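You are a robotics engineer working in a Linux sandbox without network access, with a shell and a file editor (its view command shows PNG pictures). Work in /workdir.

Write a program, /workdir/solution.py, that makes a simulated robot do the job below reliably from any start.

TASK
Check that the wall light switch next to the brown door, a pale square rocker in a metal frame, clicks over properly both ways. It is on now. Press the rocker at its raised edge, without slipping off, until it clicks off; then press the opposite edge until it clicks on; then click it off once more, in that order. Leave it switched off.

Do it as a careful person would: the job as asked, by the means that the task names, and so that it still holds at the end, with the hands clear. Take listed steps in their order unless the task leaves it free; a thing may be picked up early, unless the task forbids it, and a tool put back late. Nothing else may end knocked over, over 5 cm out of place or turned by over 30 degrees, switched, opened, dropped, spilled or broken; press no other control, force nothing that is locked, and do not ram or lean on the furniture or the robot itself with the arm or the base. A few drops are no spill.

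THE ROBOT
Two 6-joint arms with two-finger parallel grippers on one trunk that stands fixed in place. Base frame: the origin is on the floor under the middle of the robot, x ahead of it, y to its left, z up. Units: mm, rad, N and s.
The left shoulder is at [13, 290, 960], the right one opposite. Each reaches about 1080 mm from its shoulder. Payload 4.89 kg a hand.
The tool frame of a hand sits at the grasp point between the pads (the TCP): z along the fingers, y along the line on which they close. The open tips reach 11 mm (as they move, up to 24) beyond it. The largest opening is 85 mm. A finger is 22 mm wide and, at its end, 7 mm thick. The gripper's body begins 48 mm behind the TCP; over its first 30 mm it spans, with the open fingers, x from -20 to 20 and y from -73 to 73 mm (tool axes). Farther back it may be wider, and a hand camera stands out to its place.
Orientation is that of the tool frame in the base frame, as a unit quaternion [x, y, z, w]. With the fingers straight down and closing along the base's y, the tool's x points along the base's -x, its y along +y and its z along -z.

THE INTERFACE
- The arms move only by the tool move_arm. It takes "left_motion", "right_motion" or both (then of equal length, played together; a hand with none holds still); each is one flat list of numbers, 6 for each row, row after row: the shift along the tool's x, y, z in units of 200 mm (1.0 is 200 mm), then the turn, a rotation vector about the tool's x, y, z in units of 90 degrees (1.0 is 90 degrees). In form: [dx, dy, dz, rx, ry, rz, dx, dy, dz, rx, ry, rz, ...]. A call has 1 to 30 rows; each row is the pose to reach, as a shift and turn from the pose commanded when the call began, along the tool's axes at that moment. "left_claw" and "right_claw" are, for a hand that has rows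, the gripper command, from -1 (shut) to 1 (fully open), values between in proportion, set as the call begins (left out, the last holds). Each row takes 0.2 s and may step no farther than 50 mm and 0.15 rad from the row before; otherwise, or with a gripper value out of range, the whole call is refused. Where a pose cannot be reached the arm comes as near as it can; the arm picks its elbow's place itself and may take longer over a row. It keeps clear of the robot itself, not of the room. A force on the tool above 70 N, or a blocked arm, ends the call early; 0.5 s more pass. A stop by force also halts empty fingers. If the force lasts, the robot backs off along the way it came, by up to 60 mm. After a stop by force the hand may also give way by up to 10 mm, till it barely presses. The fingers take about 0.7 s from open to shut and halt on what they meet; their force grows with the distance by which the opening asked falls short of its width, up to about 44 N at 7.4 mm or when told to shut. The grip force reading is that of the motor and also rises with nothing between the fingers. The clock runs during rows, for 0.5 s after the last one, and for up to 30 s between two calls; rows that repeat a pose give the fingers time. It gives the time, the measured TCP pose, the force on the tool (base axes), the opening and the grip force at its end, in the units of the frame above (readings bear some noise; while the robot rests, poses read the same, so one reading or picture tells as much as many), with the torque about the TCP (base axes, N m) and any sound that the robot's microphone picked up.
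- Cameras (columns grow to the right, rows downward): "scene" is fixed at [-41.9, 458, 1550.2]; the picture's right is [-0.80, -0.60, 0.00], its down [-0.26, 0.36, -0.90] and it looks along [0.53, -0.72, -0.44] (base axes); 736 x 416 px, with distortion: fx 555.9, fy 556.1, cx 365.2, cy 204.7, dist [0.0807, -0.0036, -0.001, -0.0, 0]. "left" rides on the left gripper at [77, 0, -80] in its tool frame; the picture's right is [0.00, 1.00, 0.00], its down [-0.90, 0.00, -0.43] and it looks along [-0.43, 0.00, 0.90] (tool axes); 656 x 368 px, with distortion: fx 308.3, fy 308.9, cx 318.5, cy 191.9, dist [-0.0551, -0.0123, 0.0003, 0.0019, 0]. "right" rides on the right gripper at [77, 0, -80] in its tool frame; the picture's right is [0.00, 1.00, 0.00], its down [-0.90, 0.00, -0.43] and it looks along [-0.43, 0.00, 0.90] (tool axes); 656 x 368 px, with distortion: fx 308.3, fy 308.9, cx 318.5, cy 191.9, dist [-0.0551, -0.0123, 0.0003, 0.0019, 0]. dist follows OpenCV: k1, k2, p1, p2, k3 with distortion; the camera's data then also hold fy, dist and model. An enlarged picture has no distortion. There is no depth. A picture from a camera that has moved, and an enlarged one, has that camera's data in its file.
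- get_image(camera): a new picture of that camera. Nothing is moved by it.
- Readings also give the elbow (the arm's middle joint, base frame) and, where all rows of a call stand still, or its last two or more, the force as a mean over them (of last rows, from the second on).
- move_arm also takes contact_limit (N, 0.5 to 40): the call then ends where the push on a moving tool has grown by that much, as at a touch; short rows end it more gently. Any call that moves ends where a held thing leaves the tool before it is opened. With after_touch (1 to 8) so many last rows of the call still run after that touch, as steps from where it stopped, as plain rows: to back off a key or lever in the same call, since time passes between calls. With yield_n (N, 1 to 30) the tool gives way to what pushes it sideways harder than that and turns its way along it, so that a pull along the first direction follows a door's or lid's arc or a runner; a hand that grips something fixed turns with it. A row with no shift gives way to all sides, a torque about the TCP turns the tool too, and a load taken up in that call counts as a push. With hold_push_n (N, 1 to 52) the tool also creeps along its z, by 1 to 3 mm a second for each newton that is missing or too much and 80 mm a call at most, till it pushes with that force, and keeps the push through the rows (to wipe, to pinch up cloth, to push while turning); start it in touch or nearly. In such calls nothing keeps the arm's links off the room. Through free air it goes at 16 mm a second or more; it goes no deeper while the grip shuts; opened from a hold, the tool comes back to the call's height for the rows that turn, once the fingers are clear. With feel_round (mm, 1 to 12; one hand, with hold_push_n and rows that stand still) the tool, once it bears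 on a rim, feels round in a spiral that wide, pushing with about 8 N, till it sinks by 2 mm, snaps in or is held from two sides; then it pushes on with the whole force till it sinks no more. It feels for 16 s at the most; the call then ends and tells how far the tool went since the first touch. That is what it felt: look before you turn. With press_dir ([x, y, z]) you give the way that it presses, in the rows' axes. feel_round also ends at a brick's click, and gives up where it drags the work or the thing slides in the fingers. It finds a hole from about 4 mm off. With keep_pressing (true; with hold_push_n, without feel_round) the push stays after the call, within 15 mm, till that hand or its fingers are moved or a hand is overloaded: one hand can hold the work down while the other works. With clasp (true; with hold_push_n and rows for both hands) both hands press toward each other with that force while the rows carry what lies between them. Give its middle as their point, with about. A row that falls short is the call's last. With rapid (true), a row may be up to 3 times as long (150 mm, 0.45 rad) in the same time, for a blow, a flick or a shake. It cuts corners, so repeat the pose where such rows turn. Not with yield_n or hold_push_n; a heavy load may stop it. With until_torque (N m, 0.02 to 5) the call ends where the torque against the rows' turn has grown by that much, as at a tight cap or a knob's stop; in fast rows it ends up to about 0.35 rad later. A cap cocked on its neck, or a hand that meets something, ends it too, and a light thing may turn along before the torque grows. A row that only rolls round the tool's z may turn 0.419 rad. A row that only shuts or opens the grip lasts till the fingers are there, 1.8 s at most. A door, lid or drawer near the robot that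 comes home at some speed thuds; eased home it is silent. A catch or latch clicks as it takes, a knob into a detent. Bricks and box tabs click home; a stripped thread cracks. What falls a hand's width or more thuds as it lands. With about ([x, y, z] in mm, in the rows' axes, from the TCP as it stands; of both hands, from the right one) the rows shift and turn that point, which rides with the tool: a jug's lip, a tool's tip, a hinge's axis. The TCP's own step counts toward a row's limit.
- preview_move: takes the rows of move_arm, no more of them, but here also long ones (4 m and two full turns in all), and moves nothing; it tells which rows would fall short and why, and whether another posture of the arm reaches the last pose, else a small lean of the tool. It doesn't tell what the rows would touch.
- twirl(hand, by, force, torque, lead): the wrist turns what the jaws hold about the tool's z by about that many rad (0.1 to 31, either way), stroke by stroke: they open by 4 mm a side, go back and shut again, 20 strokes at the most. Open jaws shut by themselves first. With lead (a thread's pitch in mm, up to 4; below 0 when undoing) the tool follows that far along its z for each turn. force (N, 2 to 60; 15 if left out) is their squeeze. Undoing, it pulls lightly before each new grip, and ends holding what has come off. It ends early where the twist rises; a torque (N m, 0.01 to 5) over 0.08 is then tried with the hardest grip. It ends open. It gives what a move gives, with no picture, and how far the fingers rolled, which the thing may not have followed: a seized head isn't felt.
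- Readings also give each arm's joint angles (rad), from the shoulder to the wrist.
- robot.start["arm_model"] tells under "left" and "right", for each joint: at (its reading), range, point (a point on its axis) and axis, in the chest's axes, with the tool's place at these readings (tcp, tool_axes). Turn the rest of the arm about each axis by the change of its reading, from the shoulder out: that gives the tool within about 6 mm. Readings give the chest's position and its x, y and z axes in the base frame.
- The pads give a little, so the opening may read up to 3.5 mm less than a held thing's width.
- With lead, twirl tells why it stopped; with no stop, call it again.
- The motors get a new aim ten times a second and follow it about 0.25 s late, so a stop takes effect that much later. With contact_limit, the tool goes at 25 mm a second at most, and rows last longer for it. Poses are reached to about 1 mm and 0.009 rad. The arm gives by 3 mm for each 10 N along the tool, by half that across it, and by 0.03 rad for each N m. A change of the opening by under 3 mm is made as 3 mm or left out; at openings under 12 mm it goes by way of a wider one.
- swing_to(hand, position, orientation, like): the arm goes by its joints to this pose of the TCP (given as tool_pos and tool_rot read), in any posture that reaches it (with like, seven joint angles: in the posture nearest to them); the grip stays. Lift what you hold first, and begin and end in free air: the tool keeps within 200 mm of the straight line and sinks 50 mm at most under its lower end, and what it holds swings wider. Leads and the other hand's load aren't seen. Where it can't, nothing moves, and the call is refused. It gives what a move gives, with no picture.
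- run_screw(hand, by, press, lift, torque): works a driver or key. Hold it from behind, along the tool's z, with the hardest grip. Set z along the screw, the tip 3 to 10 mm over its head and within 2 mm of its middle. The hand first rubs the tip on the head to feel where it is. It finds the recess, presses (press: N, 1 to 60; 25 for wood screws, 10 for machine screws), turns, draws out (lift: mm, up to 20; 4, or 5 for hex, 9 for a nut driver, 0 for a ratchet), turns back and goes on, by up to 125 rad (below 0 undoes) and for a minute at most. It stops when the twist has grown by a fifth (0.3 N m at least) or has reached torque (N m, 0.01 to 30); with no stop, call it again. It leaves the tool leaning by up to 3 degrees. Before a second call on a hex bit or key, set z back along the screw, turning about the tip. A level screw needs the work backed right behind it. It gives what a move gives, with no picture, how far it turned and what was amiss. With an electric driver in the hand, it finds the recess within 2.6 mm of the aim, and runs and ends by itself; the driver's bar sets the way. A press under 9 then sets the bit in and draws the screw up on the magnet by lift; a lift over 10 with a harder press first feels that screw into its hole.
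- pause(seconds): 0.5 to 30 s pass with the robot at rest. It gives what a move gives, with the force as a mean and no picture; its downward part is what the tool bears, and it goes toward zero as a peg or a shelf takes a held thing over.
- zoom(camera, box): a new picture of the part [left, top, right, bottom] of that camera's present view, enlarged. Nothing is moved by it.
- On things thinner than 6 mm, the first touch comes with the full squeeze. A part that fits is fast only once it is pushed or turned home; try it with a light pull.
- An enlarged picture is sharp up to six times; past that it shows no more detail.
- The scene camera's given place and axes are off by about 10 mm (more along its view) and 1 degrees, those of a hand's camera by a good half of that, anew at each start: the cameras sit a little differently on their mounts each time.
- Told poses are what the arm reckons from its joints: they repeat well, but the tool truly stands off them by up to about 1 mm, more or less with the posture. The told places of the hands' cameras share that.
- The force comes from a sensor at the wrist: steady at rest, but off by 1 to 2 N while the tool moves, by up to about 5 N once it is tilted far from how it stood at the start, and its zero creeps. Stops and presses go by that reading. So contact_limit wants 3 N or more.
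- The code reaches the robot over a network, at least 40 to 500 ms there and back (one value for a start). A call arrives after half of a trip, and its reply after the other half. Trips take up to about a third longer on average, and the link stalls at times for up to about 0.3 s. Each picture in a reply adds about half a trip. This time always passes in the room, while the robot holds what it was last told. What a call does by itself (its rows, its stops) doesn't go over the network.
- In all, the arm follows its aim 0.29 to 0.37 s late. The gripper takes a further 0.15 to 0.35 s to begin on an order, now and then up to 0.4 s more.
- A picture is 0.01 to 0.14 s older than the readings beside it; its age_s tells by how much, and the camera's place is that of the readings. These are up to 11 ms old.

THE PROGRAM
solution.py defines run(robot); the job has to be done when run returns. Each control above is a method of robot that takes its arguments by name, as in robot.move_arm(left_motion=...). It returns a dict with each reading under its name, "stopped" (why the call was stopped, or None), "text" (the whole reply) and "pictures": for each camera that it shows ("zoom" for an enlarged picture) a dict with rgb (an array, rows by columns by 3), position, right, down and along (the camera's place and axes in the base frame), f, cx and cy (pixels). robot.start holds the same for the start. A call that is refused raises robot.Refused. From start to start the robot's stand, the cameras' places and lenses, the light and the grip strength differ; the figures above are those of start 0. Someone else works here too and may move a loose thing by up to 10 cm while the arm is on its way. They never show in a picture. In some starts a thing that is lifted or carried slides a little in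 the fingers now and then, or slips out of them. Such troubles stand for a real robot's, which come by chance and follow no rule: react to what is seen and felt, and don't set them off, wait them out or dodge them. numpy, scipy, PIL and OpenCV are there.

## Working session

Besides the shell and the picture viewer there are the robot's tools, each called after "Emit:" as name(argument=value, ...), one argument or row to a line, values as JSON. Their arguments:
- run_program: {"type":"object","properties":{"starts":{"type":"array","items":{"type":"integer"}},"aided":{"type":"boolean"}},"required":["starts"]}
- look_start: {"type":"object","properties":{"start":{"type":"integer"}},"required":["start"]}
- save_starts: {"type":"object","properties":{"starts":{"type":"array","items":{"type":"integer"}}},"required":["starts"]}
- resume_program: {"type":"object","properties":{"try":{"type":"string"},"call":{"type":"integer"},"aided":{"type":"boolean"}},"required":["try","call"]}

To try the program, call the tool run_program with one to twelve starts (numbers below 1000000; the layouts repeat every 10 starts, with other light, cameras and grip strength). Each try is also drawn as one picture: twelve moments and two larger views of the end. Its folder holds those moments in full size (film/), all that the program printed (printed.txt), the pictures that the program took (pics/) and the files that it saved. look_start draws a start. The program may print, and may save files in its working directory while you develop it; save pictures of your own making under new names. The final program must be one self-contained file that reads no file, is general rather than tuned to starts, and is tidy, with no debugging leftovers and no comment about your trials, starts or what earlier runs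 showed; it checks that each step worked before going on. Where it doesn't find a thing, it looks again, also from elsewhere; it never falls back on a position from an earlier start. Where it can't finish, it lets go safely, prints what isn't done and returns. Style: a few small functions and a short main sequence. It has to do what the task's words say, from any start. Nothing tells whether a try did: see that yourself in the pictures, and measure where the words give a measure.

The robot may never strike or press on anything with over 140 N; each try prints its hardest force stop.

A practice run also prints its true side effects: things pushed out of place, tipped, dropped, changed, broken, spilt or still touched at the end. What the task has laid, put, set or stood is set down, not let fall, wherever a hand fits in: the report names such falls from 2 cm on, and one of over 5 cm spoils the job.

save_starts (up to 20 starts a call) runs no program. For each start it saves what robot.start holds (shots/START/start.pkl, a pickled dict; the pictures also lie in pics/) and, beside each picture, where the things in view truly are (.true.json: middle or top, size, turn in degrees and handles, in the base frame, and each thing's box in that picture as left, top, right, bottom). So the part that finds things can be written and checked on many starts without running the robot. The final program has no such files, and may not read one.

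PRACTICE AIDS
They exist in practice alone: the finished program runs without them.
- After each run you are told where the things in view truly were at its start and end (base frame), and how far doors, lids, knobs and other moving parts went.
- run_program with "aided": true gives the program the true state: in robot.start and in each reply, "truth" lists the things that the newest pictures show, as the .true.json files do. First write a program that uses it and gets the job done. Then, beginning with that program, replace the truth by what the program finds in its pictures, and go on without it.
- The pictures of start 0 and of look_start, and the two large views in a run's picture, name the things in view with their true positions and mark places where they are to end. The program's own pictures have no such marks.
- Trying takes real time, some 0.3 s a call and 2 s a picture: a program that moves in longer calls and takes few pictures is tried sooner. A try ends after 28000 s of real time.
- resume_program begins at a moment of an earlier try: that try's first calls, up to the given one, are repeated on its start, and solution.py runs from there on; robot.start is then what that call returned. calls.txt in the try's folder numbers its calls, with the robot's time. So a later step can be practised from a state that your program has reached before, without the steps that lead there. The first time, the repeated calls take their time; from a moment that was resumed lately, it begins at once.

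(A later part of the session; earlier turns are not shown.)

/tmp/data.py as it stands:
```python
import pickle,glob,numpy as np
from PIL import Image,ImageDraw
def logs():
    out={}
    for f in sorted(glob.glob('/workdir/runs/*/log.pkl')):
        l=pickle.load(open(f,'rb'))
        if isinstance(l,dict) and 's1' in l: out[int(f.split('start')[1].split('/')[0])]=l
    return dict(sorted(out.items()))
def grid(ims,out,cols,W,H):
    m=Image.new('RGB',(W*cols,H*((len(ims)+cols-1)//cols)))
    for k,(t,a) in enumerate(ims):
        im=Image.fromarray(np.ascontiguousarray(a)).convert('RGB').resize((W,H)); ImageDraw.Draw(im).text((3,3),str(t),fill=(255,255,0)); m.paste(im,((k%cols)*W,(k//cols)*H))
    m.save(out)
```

View /tmp/a.png

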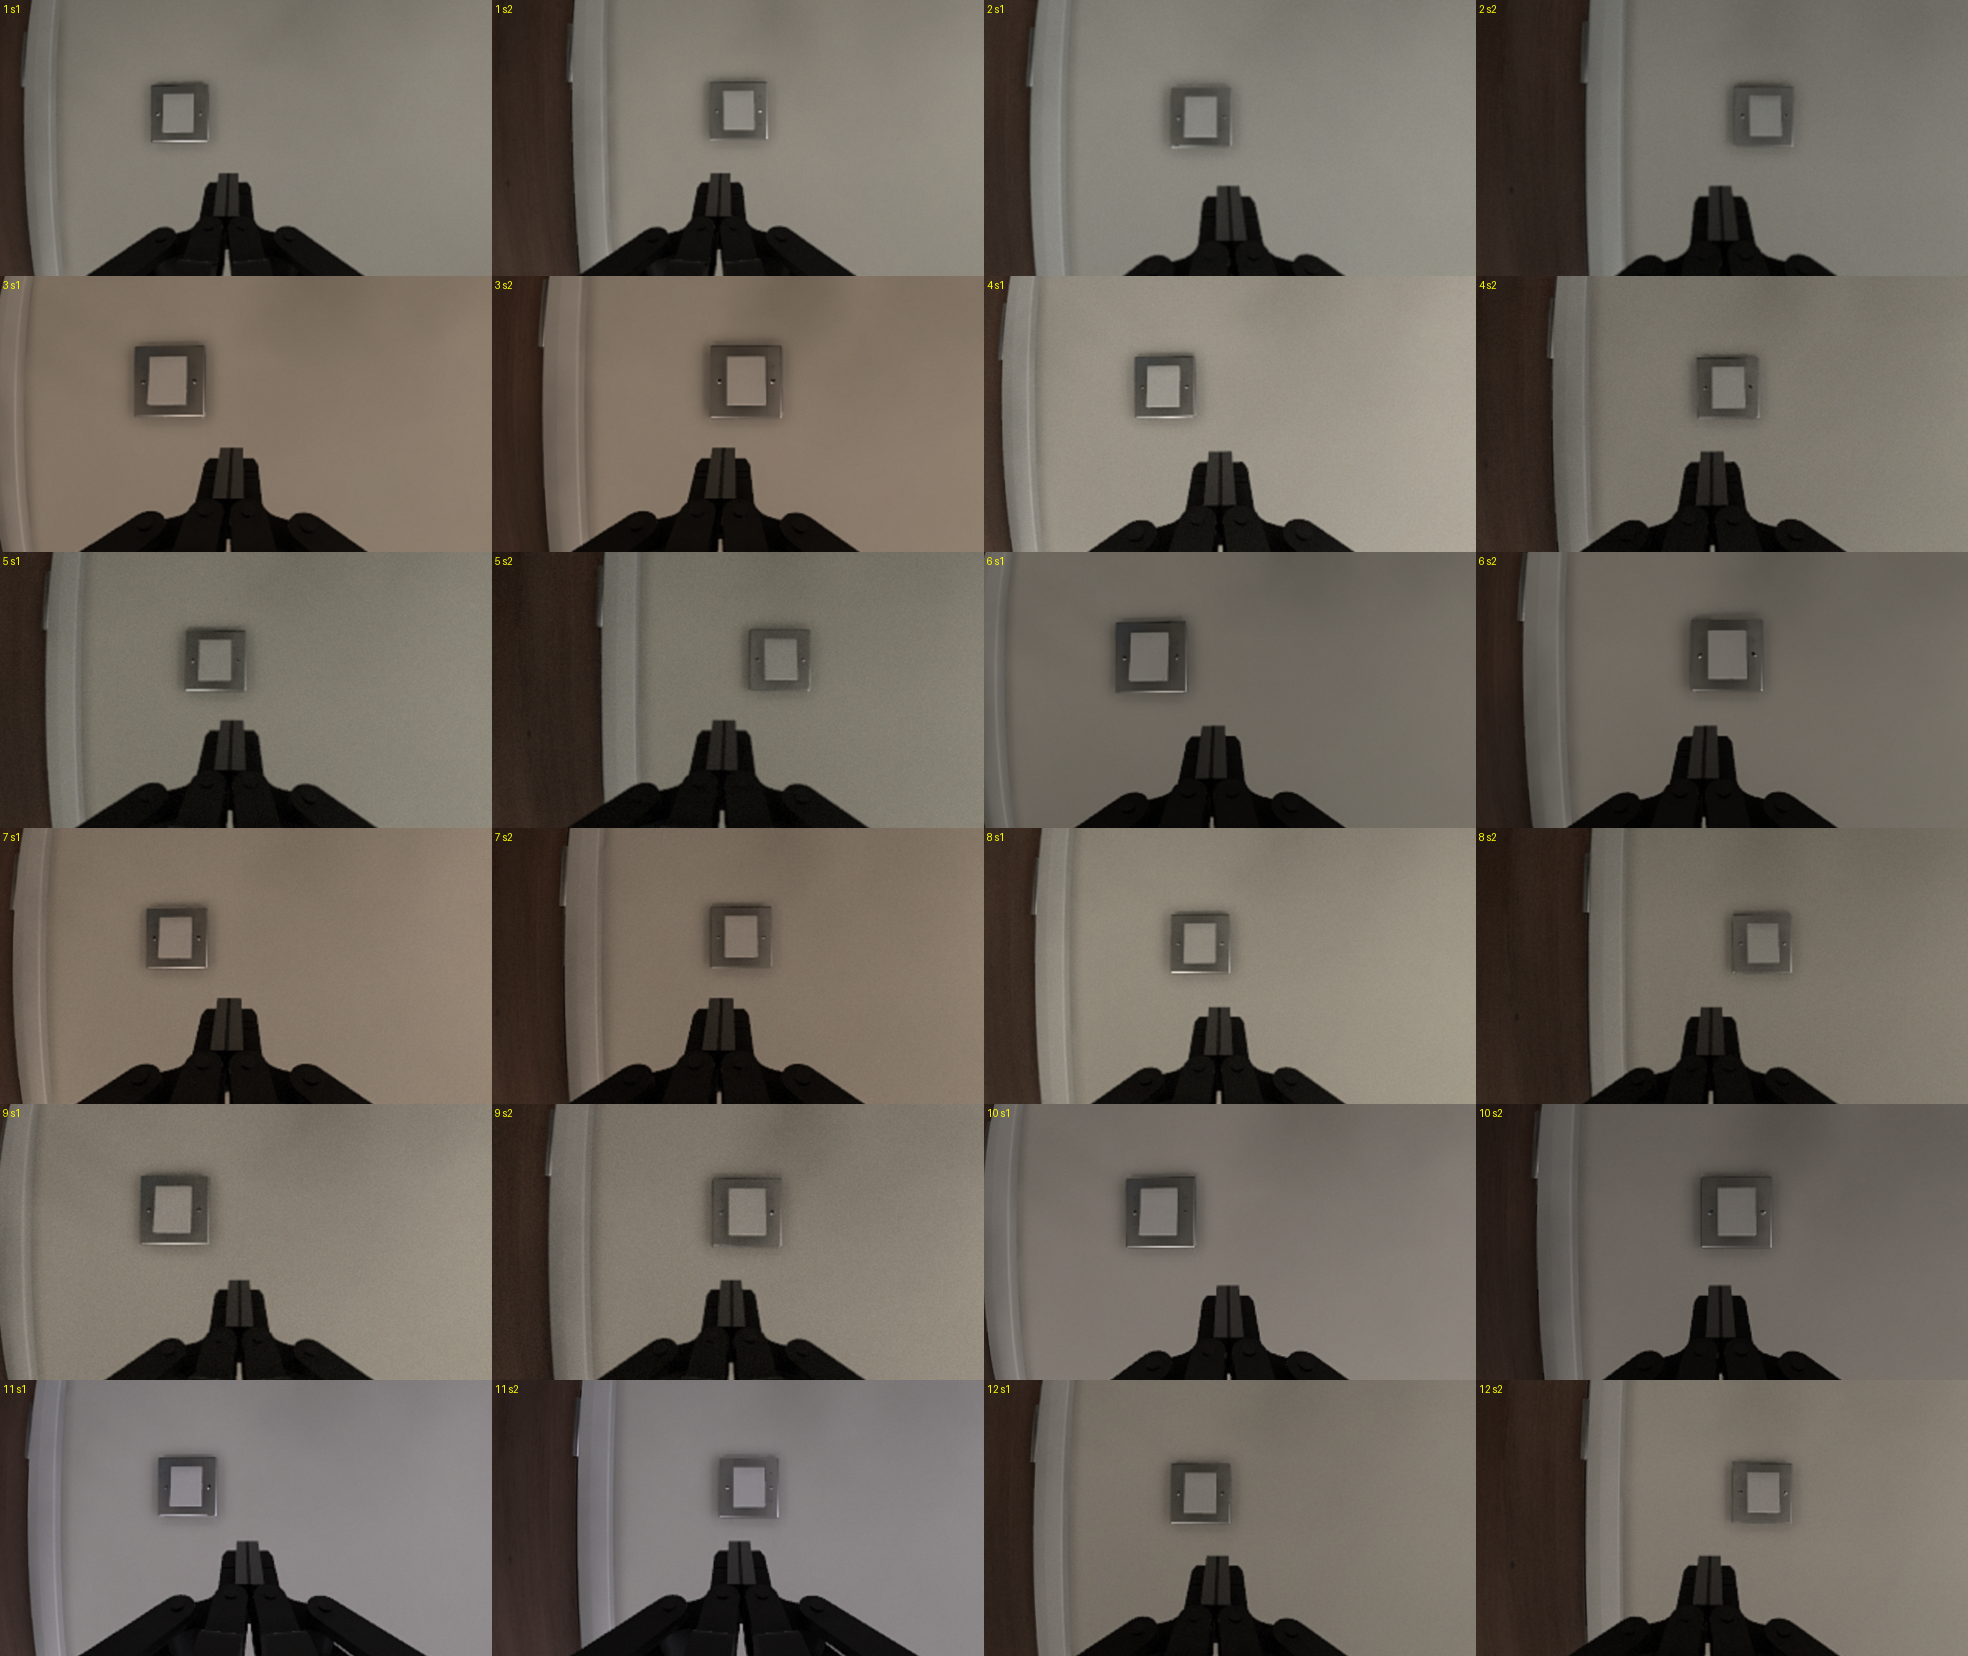

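View /tmp/b.png

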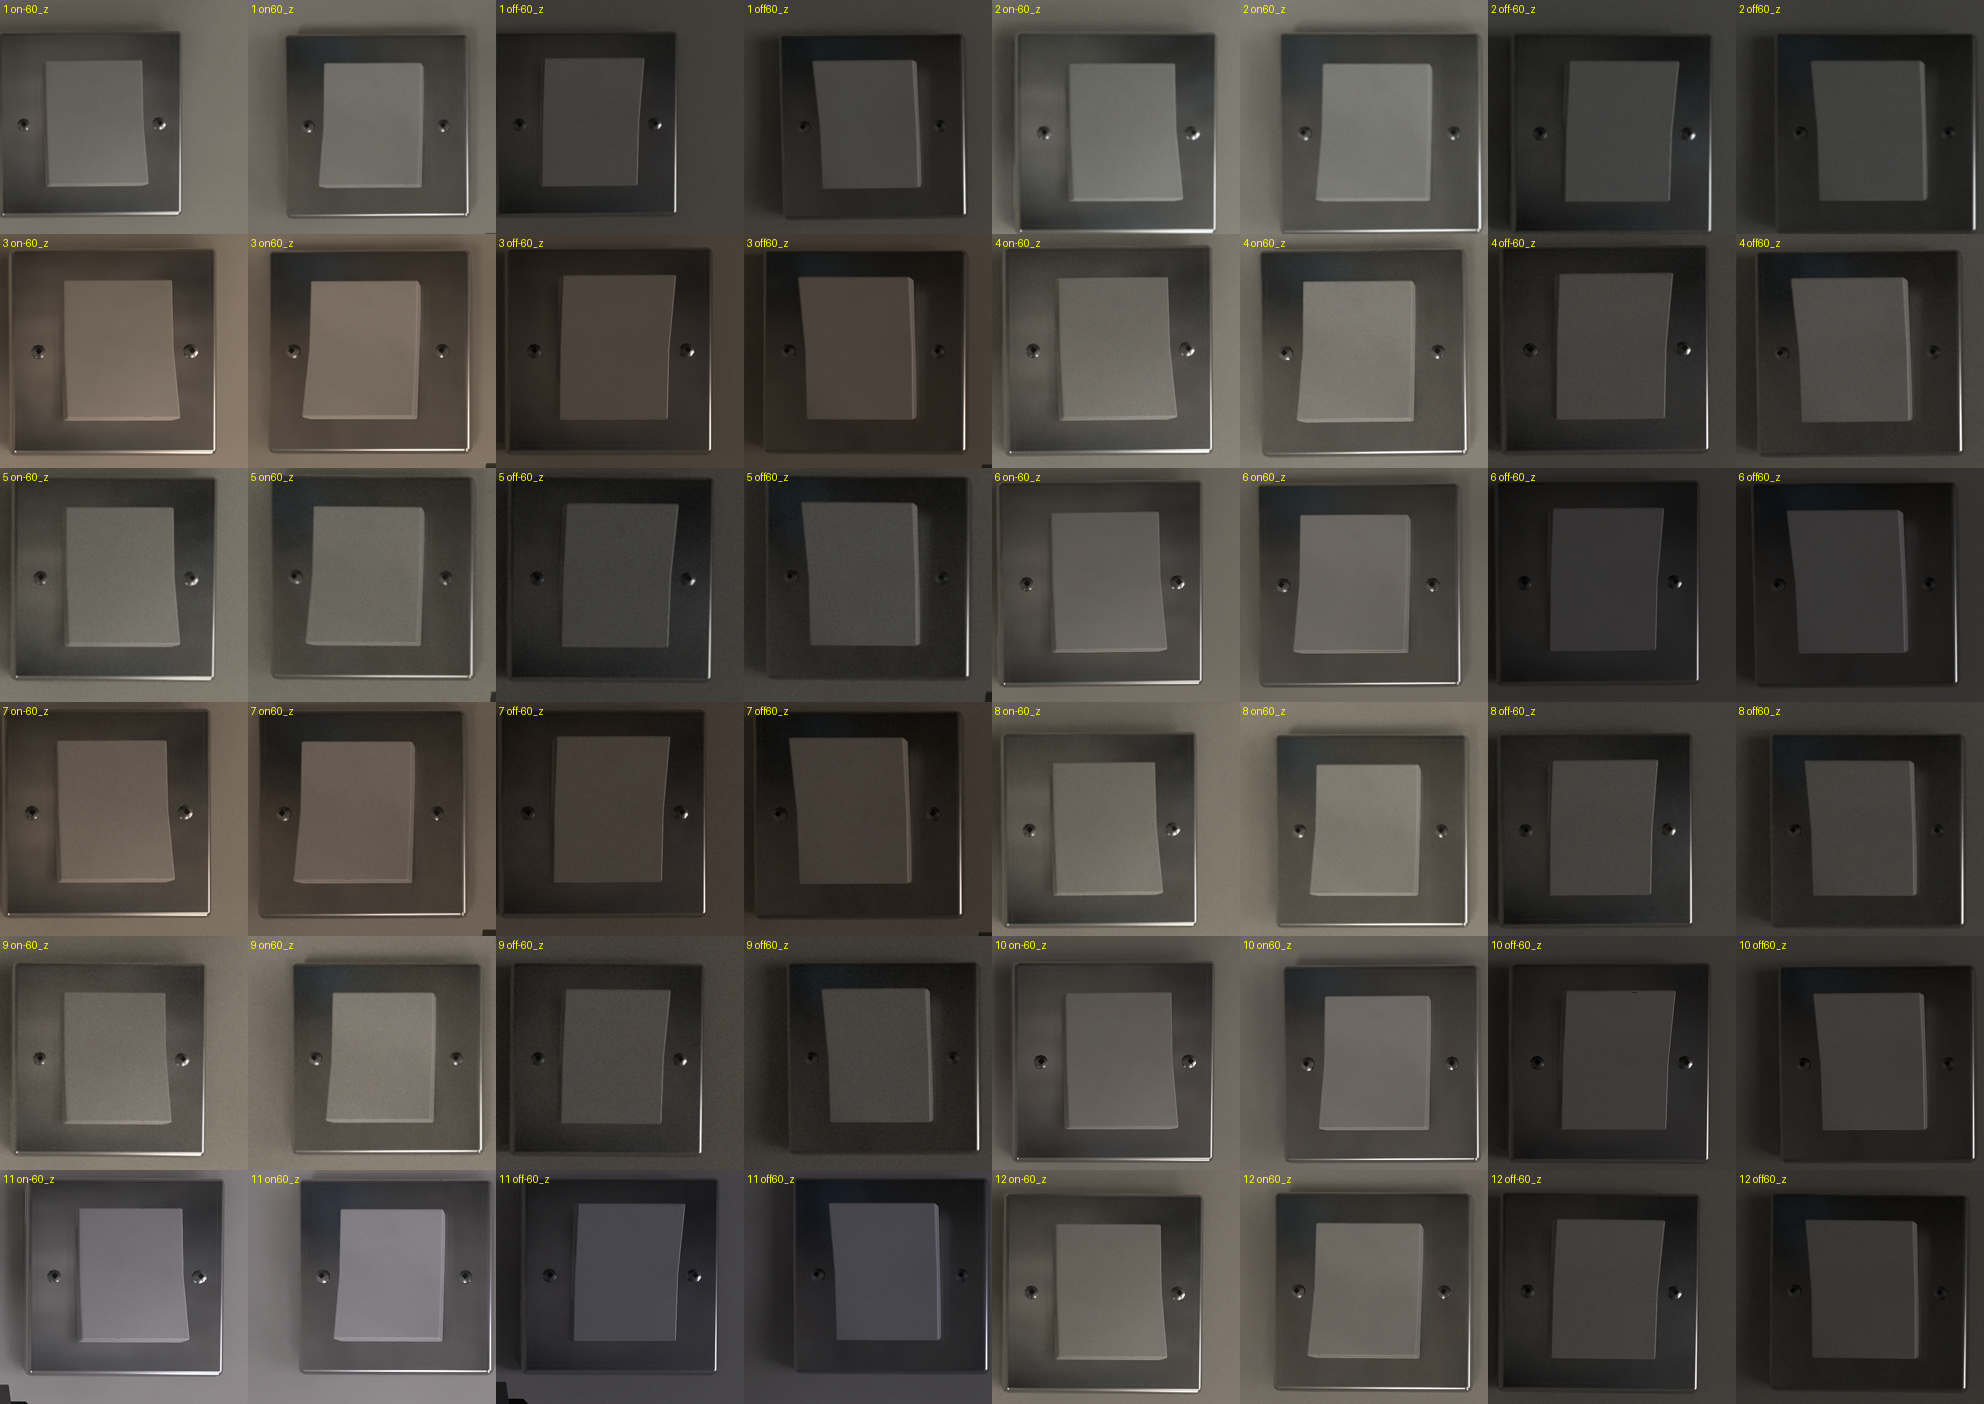

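View /tmp/c.png

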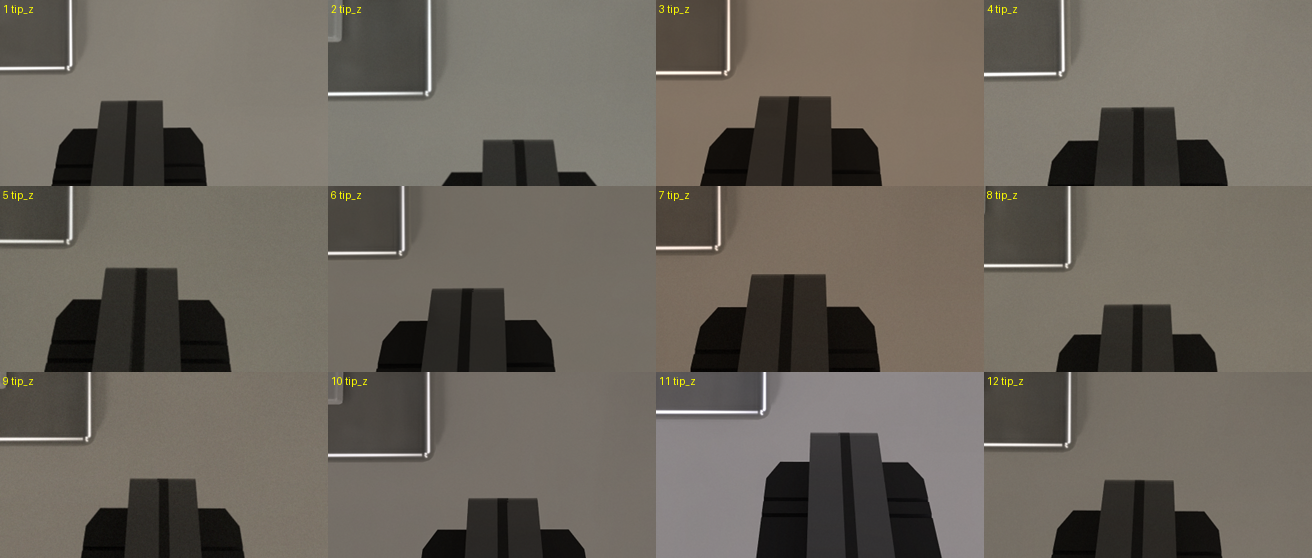

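```bash
cd /workdir; cat > /tmp/perc.py <<'E'
import cv2, numpy as np
from scipy.ndimage import map_coordinates

def unit(v): return v/np.linalg.norm(v)
def grey(pic):
    return cv2.GaussianBlur(np.asarray(pic['rgb'],np.float32).mean(axis=2),(0,0),1.2)
def axes(pic): return np.column_stack([pic['right'],pic['down'],pic['along']])
def rays(pic,pixels):
    K=np.array([[pic['f'],0,pic['cx']],[0,pic.get('fy',pic['f']),pic['cy']],[0,0,1.]])
    flat=cv2.undistortPoints(np.reshape(pixels,(-1,1,2)).astype(float),K,np.array(pic.get('dist',np.zeros(5)),float)).reshape(-1,2)
    return np.c_[flat,np.ones(len(flat))]@axes(pic).T

def side_profiles(g,a,b,offsets):
    out=unit(np.array([b[1]-a[1],a[0]-b[0]]))
    along=a+np.linspace(.1,.9,25)[:,None]*(b-a)
    pts=along[:,None]+offsets[:,None]*out
    return along,out,map_coordinates(g,[pts[...,1],pts[...,0]],order=1,mode='nearest')

def sides(q): return zip(q,np.roll(q,-1,axis=0))
def contrast(g,q):
    size=np.sqrt(cv2.contourArea(q.astype(np.float32)))
    d=max(3,.05*size)
    res=[]
    for a,b in sides(q):
        v=side_profiles(g,a,b,np.array([-d,d]))[2]
        res.append(np.mean(v[:,0]-v[:,1])/np.mean(v[:,0]))
    return min(res)
def sharpen(g,q):
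    size=np.sqrt(cv2.contourArea(q.astype(np.float32)))
    reach=max(3,.06*size); offs=np.arange(-reach,reach,.25)
    lines=[]
    for a,b in sides(q):
        along,out,v=side_profiles(g,a,b,offs)
        slope=cv2.GaussianBlur(np.gradient(v,axis=1),(0,0),sigmaX=2,sigmaY=.5)
        pts=along+offs[slope.argmin(axis=1)][:,None]*out
        dx,dy,x,y=cv2.fitLine(pts.astype(np.float32),cv2.DIST_HUBER,0,.01,.01).ravel()
        lines.append(np.cross([x,y,1],[x+dx,y+dy,1]))
    c=np.cross(np.roll(lines,1,axis=0),lines)
    return c[:,:2]/c[:,2:]
def find_rocker(pic,dbg=False):
    g=grey(pic); best,score=None,.04
    for level in np.linspace(*np.percentile(g,[2,99.9]),60):
        for c in cv2.findContours((g>level).astype(np.uint8),cv2.RETR_LIST,cv2.CHAIN_APPROX_SIMPLE)[0]:
            area=cv2.contourArea(c)
            if not 300<area<g.size/3: continue
            w,h=cv2.minAreaRect(c)[1]
            if area<.85*w*h or max(w,h)>1.7*min(w,h): continue
            p=c[:,0].astype(float)
            q=p[(p@np.array([[-1,1,1,-1],[-1,-1,1,1]])).argmax(axis=0)]
            s=contrast(g,q)
            if s>score: best,score=q,s
    if best is None: return None
    q=sharpen(g,best)
    return (q,score) if dbg else q
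def meet(origins,dirs):
    P=[np.eye(3)-np.outer(unit(d),unit(d)) for d in dirs]
    x=np.linalg.solve(sum(P),sum(p@o for p,o in zip(P,origins)))
    return x,max(np.linalg.norm(p@(x-o)) for p,o in zip(P,origins))
def find_tip(pic):
    g=grey(pic)
    wall=np.percentile(g,75)
    n,lab=cv2.connectedComponents((g<.7*wall).astype(np.uint8))
    ids=lab[-1][lab[-1]>0]
    m=lab==np.bincount(ids).argmax()
    width=m.sum(axis=1)
    top=np.argmax(width>10)
    r=np.arange(top+5,top+25)
    l=np.polyval(np.polyfit(r,m[r].argmax(axis=1)-.5,1),top); rr=np.polyval(np.polyfit(r,m.shape[1]-m[r,::-1].argmax(axis=1)-.5,1),top)
    return np.array([[l,top-.5],[rr,top-.5]])
E
cat > /tmp/ev.py <<'E'
import sys,time; sys.path.insert(0,'/tmp')
from data import *; from perc import *
np.set_printoptions(suppress=True,precision=1,linewidth=220)
L=logs(); ims=[]
for s,l in L.items():
    tp=l['tip_z']; t=find_tip(tp); r=rays(tp,t); p,R=tp['pose']
    W=14.0
    d=W/np.linalg.norm(r[0]-r[1]); seen=tp['position']+d*r.mean(axis=0); off=R.T@(p+R@[11,0,24]-seen)
    print(s,'tip off (cam axes)',axes(tp).T@(R@off))
    for a,b in (('s1','s2'),('on-60_z','on60_z'),('off-60_z','off60_z')):
        t0=time.time()
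        qs=[find_rocker(l[k],True) for k in (a,b)]
        if any(q is None for q in qs): print('   FAIL',a); continue
        for k,q in zip((a,b),qs):
            if k.startswith('on'):
                im=l[k]['rgb'].copy(); cv2.polylines(im,[np.round(q[0]*16).astype(np.int32)],True,(0,255,0),1,cv2.LINE_AA,4); ims.append((f'{s} {k}',im[:,130:526]))
        rs=[rays(l[k],q[0]) for k,q in zip((a,b),qs)]
        os_=[l[k]['position']+l[k]['pose'][1]@off for k in (a,b)]
        res=[meet(os_,[rs[0][i],rs[1][i]]) for i in range(4)]
        X=np.array([x for x,_ in res])
        ac=(X[1]+X[2]-X[0]-X[3])/2; up=(X[2]+X[3]-X[0]-X[1])/2
        print('   ',a,'score %.2f %.2f'%(qs[0][1],qs[1][1]),'err',X.mean(0)-l['c'],'across',ac,'up',up,'miss %.1f'%max(m for _,m in res),'t %.2f'%(time.time()-t0))
grid(ims[:24],'/tmp/a.png',6,330,311)
E
python3 /tmp/ev.py
```

```text
1 tip off (cam axes) [  7.5  -6.  -38.5]
    s1 score 0.47 0.36 err [-27.5  -1.3  -8.7] across [ 4.3 43.7 -0.7] up [-4.2  0.8 56.5] miss 1.0 t 0.08
    on-60_z score 0.29 0.34 err [-26.9   0.8  -6.5] across [ 3.  44.  -0.8] up [-6.2  0.6 56.5] miss 0.7 t 0.06
    off-60_z score 0.37 0.43 err [-26.4   1.1  -6.3] across [ 2.7 44.  -0.7] up [ 7.9  0.4 55.9] miss 0.5 t 0.06
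2 tip off (cam axes) [ -4.9 -11.3 -20.5]
    s1 score 0.41 0.29 err [-25.6  -4.6  -6.7] across [ 1.9 43.9 -0.1] up [-8.6 -0.  56.5] miss 0.3 t 0.06
    on-60_z score 0.36 0.33 err [-24.9  -1.4  -6.7] across [ 2.7 43.9 -0.3] up [-7.2  0.2 56.3] miss 0.2 t 0.06
    off-60_z score 0.36 0.41 err [-24.2  -1.5  -6.3] across [ 2.8 44.  -0.3] up [ 7.1 -0.2 56. ] miss 0.3 t 0.08
3 tip off (cam axes) [  5.   -2.5 -17.4]
    s1 score 0.53 0.45 err [-24.3   1.8  -4.2] across [ 0.3 44.2  0.1] up [-6.3 -0.  57. ] miss 0.2 t 0.08
    on-60_z score 0.30 0.33 err [-24.9   2.1  -3.7] across [ 1.4 44.1 -0.2] up [-7.5 -0.1 56.6] miss 0.1 t 0.06
    off-60_z score 0.32 0.39 err [-25.3   2.   -3.5] across [ 1.3 43.8 -0.2] up [ 6.7 -0.  55.8] miss 0.1 t 0.06
4 tip off (cam axes) [  2.1  -4.1 -14.8]
    s1 score 0.50 0.37 err [-23.8  -1.2  -6. ] across [ 2.1 44.2 -1.2] up [-8.1  0.9 57.6] miss 0.5 t 0.08
    on-60_z score 0.31 0.33 err [-23.9   0.2  -5.3] across [ 2.  44.2 -0.8] up [-6.7  0.8 56.6] miss 0.7 t 0.06
    off-60_z score 0.37 0.36 err [-24.3   0.4  -4.8] across [ 1.8 43.9 -0.9] up [ 7.2  0.7 55.8] miss 0.8 t 0.07
5 tip off (cam axes) [  4.7   0.5 -17.7]
    s1 score 0.41 0.34 err [-25.3   0.9  -5.8] across [-0.5 44.   0.4] up [-6.8 -0.2 56.8] miss 0.5 t 0.09
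    on-60_z score 0.33 0.35 err [-24.7   2.5  -4.1] across [ 2.1 44.1 -0.1] up [-6.6 -0.3 56.7] miss 0.5 t 0.08
    off-60_z score 0.38 0.43 err [-24.8   2.7  -3.7] across [ 1.7 43.9 -0.1] up [ 7.6 -0.5 55.9] miss 0.4 t 0.09
6 tip off (cam axes) [  5.2  -3.6 -16.5]
    s1 score 0.53 0.41 err [-25.5  -0.4  -6.6] across [ 2.5 43.8 -0.6] up [-6.7  0.4 56.7] miss 0.8 t 0.09
    on-60_z score 0.29 0.33 err [-23.2   1.1  -5.3] across [ 2.7 44.1 -0.8] up [-6.4  0.5 56.7] miss 0.5 t 0.06
    off-60_z score 0.34 0.46 err [-23.9   1.2  -5. ] across [ 2.4 43.8 -0.8] up [ 7.7  0.4 55.7] miss 0.4 t 0.05
7 tip off (cam axes) [  6.3  -0.6 -12.9]
    s1 score 0.49 0.40 err [-20.8  -1.3  -4.3] across [ 3.3 44.  -0.9] up [-7.   0.3 57.2] miss 0.7 t 0.07
    on-60_z score 0.31 0.36 err [-21.8   0.8  -4.2] across [ 2.8 44.  -0.6] up [-7.3  0.3 56.6] miss 0.3 t 0.05
    off-60_z score 0.34 0.41 err [-21.9   1.   -4. ] across [ 2.5 43.9 -0.7] up [ 7.1  0.1 55.9] miss 0.2 t 0.06
8 tip off (cam axes) [  2.7  -8.3 -28.1]
    s1 score 0.41 0.33 err [-27.2  -0.5  -6.8] across [ 1.7 44.2 -0.6] up [-7.4  0.3 56.4] miss 0.6 t 0.06
    on-60_z score 0.28 0.33 err [-26.4   0.9  -6.3] across [ 2.  44.  -0.5] up [-7.5  0.4 56.3] miss 0.3 t 0.07
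    off-60_z score 0.37 0.39 err [-26.5   1.   -6. ] across [ 1.9 43.8 -0.5] up [ 7.1  0.2 55.8] miss 0.1 t 0.07
9 tip off (cam axes) [  0.3  -6.5 -31.6]
    s1 score 0.49 0.40 err [-26.6  -0.7  -8.1] across [ 1.7 44.3 -0. ] up [-7.3  0.  57.2] miss 0.5 t 0.06
    on-60_z score 0.26 0.32 err [-27.2   0.6  -7.2] across [ 2.2 44.  -0.2] up [-6.8 -0.2 56.4] miss 0.2 t 0.06
    off-60_z score 0.33 0.44 err [-27.2   1.   -6.9] across [ 1.9 43.9 -0. ] up [ 7.3 -0.3 55.8] miss 0.4 t 0.07
10 tip off (cam axes) [ -2.3  -9.1 -22.9]
    s1 score 0.51 0.39 err [-23.3   0.7  -8.7] across [-0.4 44.5 -0.4] up [-6.2  0.  56.8] miss 0.4 t 0.05
    on-60_z score 0.28 0.33 err [-24.7   0.7  -7.2] across [ 0.9 43.9 -0.4] up [-6.4  0.1 56.2] miss 0.5 t 0.04
    off-60_z score 0.35 0.38 err [-24.6   1.   -6.7] across [ 0.5 43.8 -0.3] up [ 7.7  0.3 55.7] miss 0.4 t 0.05
11 tip off (cam axes) [ -5.1   4.  -27. ]
    s1 score 0.53 0.38 err [-25.5  -0.1  -4.6] across [ 2.3 43.8 -0.3] up [-4.7 -0.1 56.6] miss 0.6 t 0.07
    on-60_z score 0.31 0.33 err [-26.6   0.1  -3.5] across [ 1.3 43.9 -0.2] up [-7.2 -0.2 56.7] miss 0.3 t 0.04
    off-60_z score 0.33 0.38 err [-26.6   0.1  -3.4] across [ 1.1 43.8 -0.1] up [ 7.2 -0.2 55.7] miss 0.3 t 0.05
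12 tip off (cam axes) [  2.2  -5.5 -24.1]
    s1 score 0.47 0.37 err [-24.4   0.5  -5.6] across [-0.3 44.3  1. ] up [-5.2 -0.4 56.5] miss 0.6 t 0.06
    on-60_z score 0.31 0.33 err [-24.3   1.4  -6. ] across [ 1.9 44.2  0. ] up [-7.6 -0.3 56.7] miss 0.5 t 0.05
    off-60_z score 0.38 0.47 err [-25.3   1.3  -5.6] across [ 1.7 43.7  0. ] up [ 6.8 -0.4 55.8] miss 0.5 t 0.05
```

View /tmp/a.png

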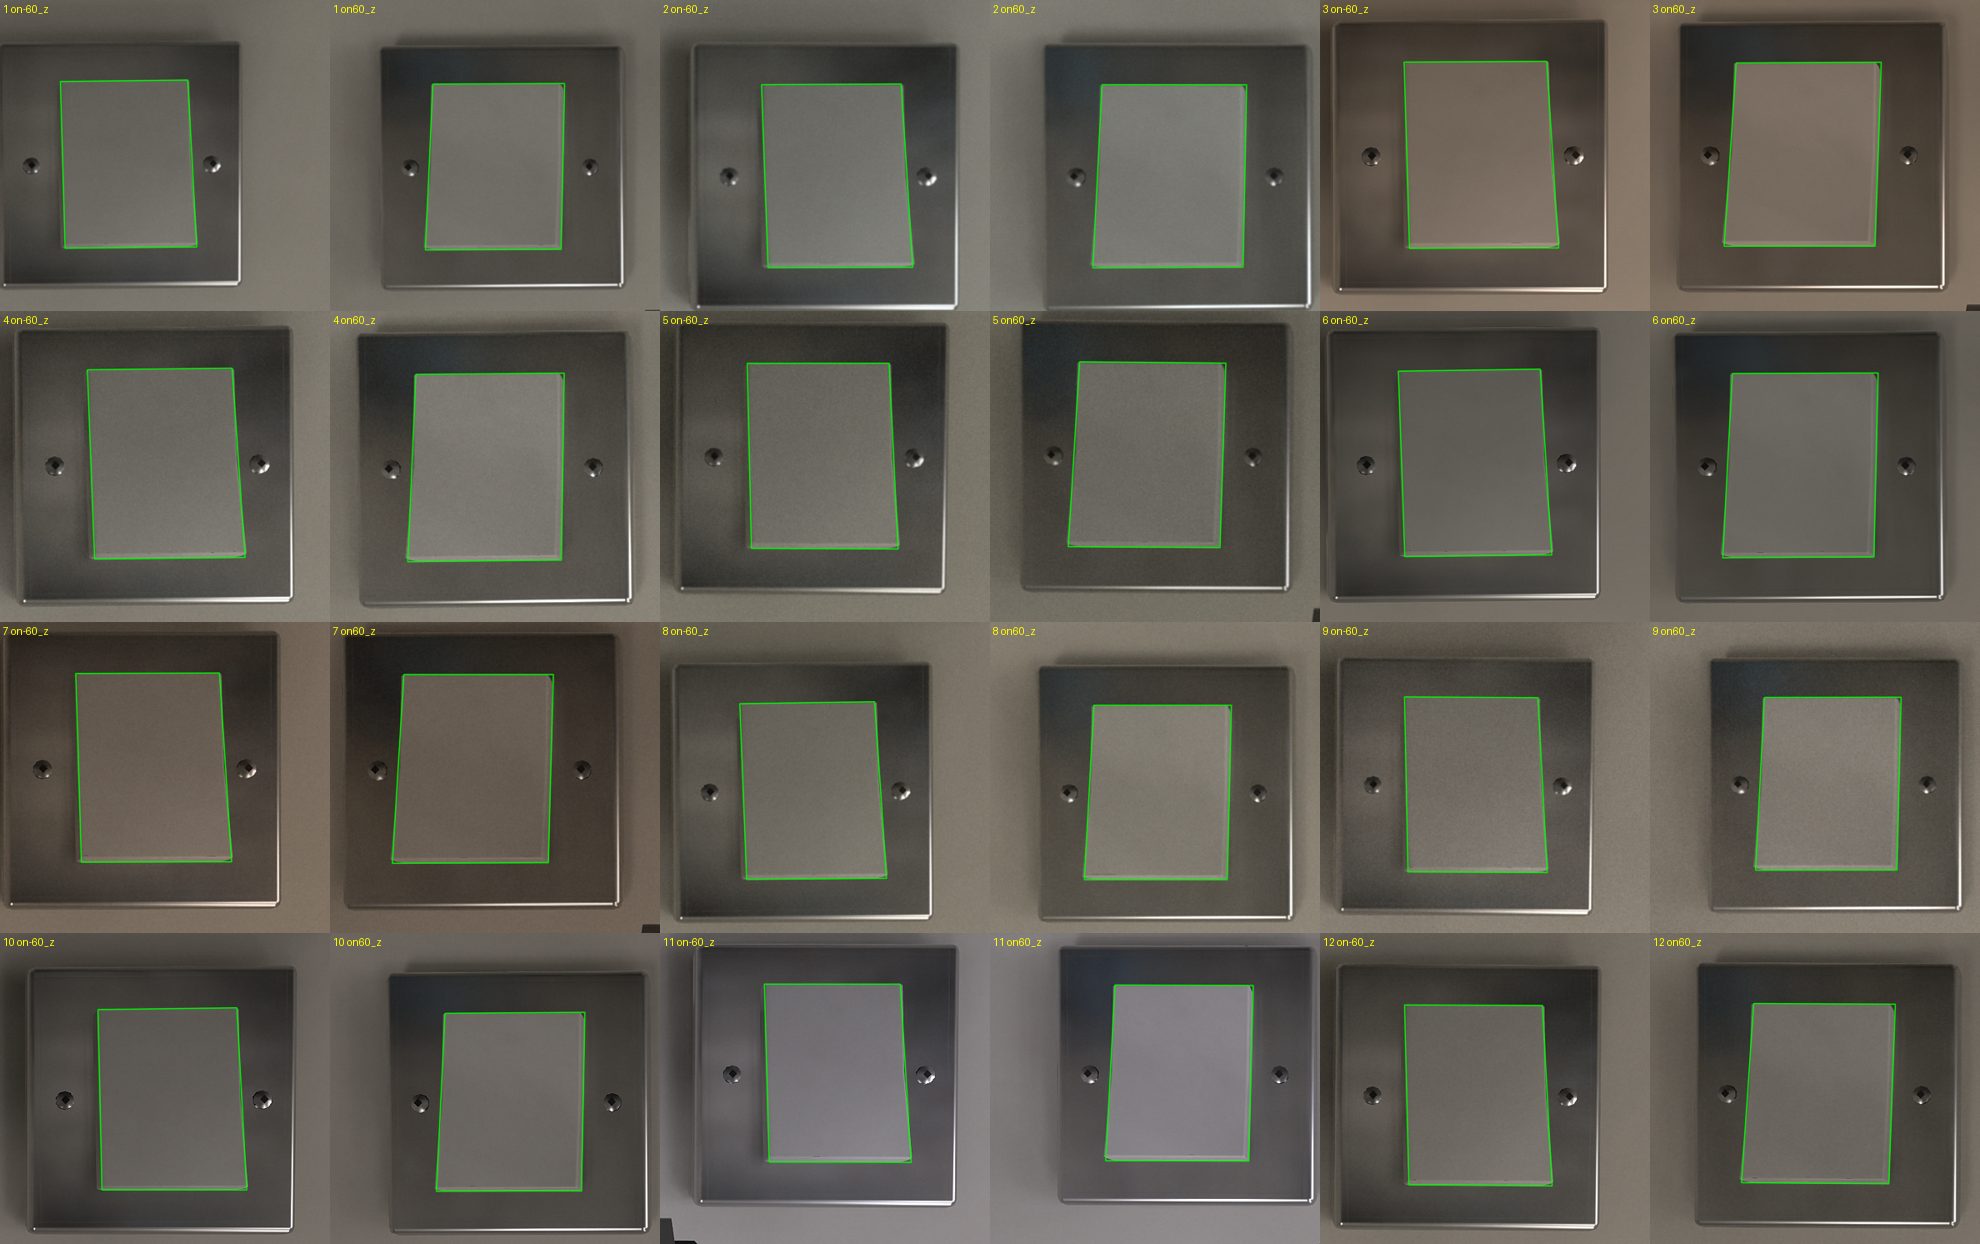

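```bash
cd /workdir; cat > /tmp/ev2.py <<'E'
import sys,time; sys.path.insert(0,'/tmp')
from data import *; from perc import *
np.set_printoptions(suppress=True,precision=2,linewidth=220)
L=logs(); D=[]
for s,l in L.items():
    tp=l['tip_z']; r=rays(tp,find_tip(tp))
    Xs=[]
    for a,b in (('on-60_z','on60_z'),('off-60_z','off60_z')):
        rs=[rays(l[k],find_rocker(l[k])) for k in (a,b)]
        Xs.append(np.mean([meet([l[a]['position'],l[b]['position']],[rs[0][i],rs[1][i]])[0] for i in range(4)],axis=0))
    D.append((s,tp,r,np.mean(Xs,0)-l['c']))
print('raw',np.mean([d[3] for d in D],0),np.std([d[3] for d in D],0))
for W in (11,11.3,11.5,11.7,12,12.5):
    E=[];O=[]
    for s,tp,r,e in D:
        p,R=tp['pose']; seen=tp['position']+W/np.linalg.norm(r[0]-r[1])*r.mean(axis=0); off=p+R@[11,0,24]-seen
        E.append(e+off);O.append(off)
    print(W,'err',np.mean(E,0),np.std(E,0),'off',np.mean(O,0),np.std(O,0))
E
python3 /tmp/ev2.py
```

```text
raw [-2.44 -1.09 -0.71] [6.03 3.45 3.09]
11 err [ 6.02  0.54 -0.96] [0.79 0.8  0.61] off [ 8.46  1.62 -0.25] [5.7 3.2 3.3]
11.3 err [ 2.91  0.57 -1.4 ] [0.75 0.78 0.65] off [ 5.35  1.66 -0.68] [5.85 3.28 3.38]
11.5 err [ 0.84  0.6  -1.68] [0.74 0.77 0.68] off [ 3.28  1.68 -0.97] [5.96 3.34 3.44]
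11.7 err [-1.23  0.62 -1.97] [0.74 0.76 0.72] off [ 1.21  1.7  -1.26] [6.06 3.39 3.5 ]
12 err [-4.34  0.65 -2.41] [0.77 0.76 0.77] off [-1.9   1.74 -1.69] [6.22 3.48 3.58]
12.5 err [-9.52  0.71 -3.13] [0.89 0.78 0.88] off [-7.08  1.8  -2.42] [6.48 3.62 3.72]
```

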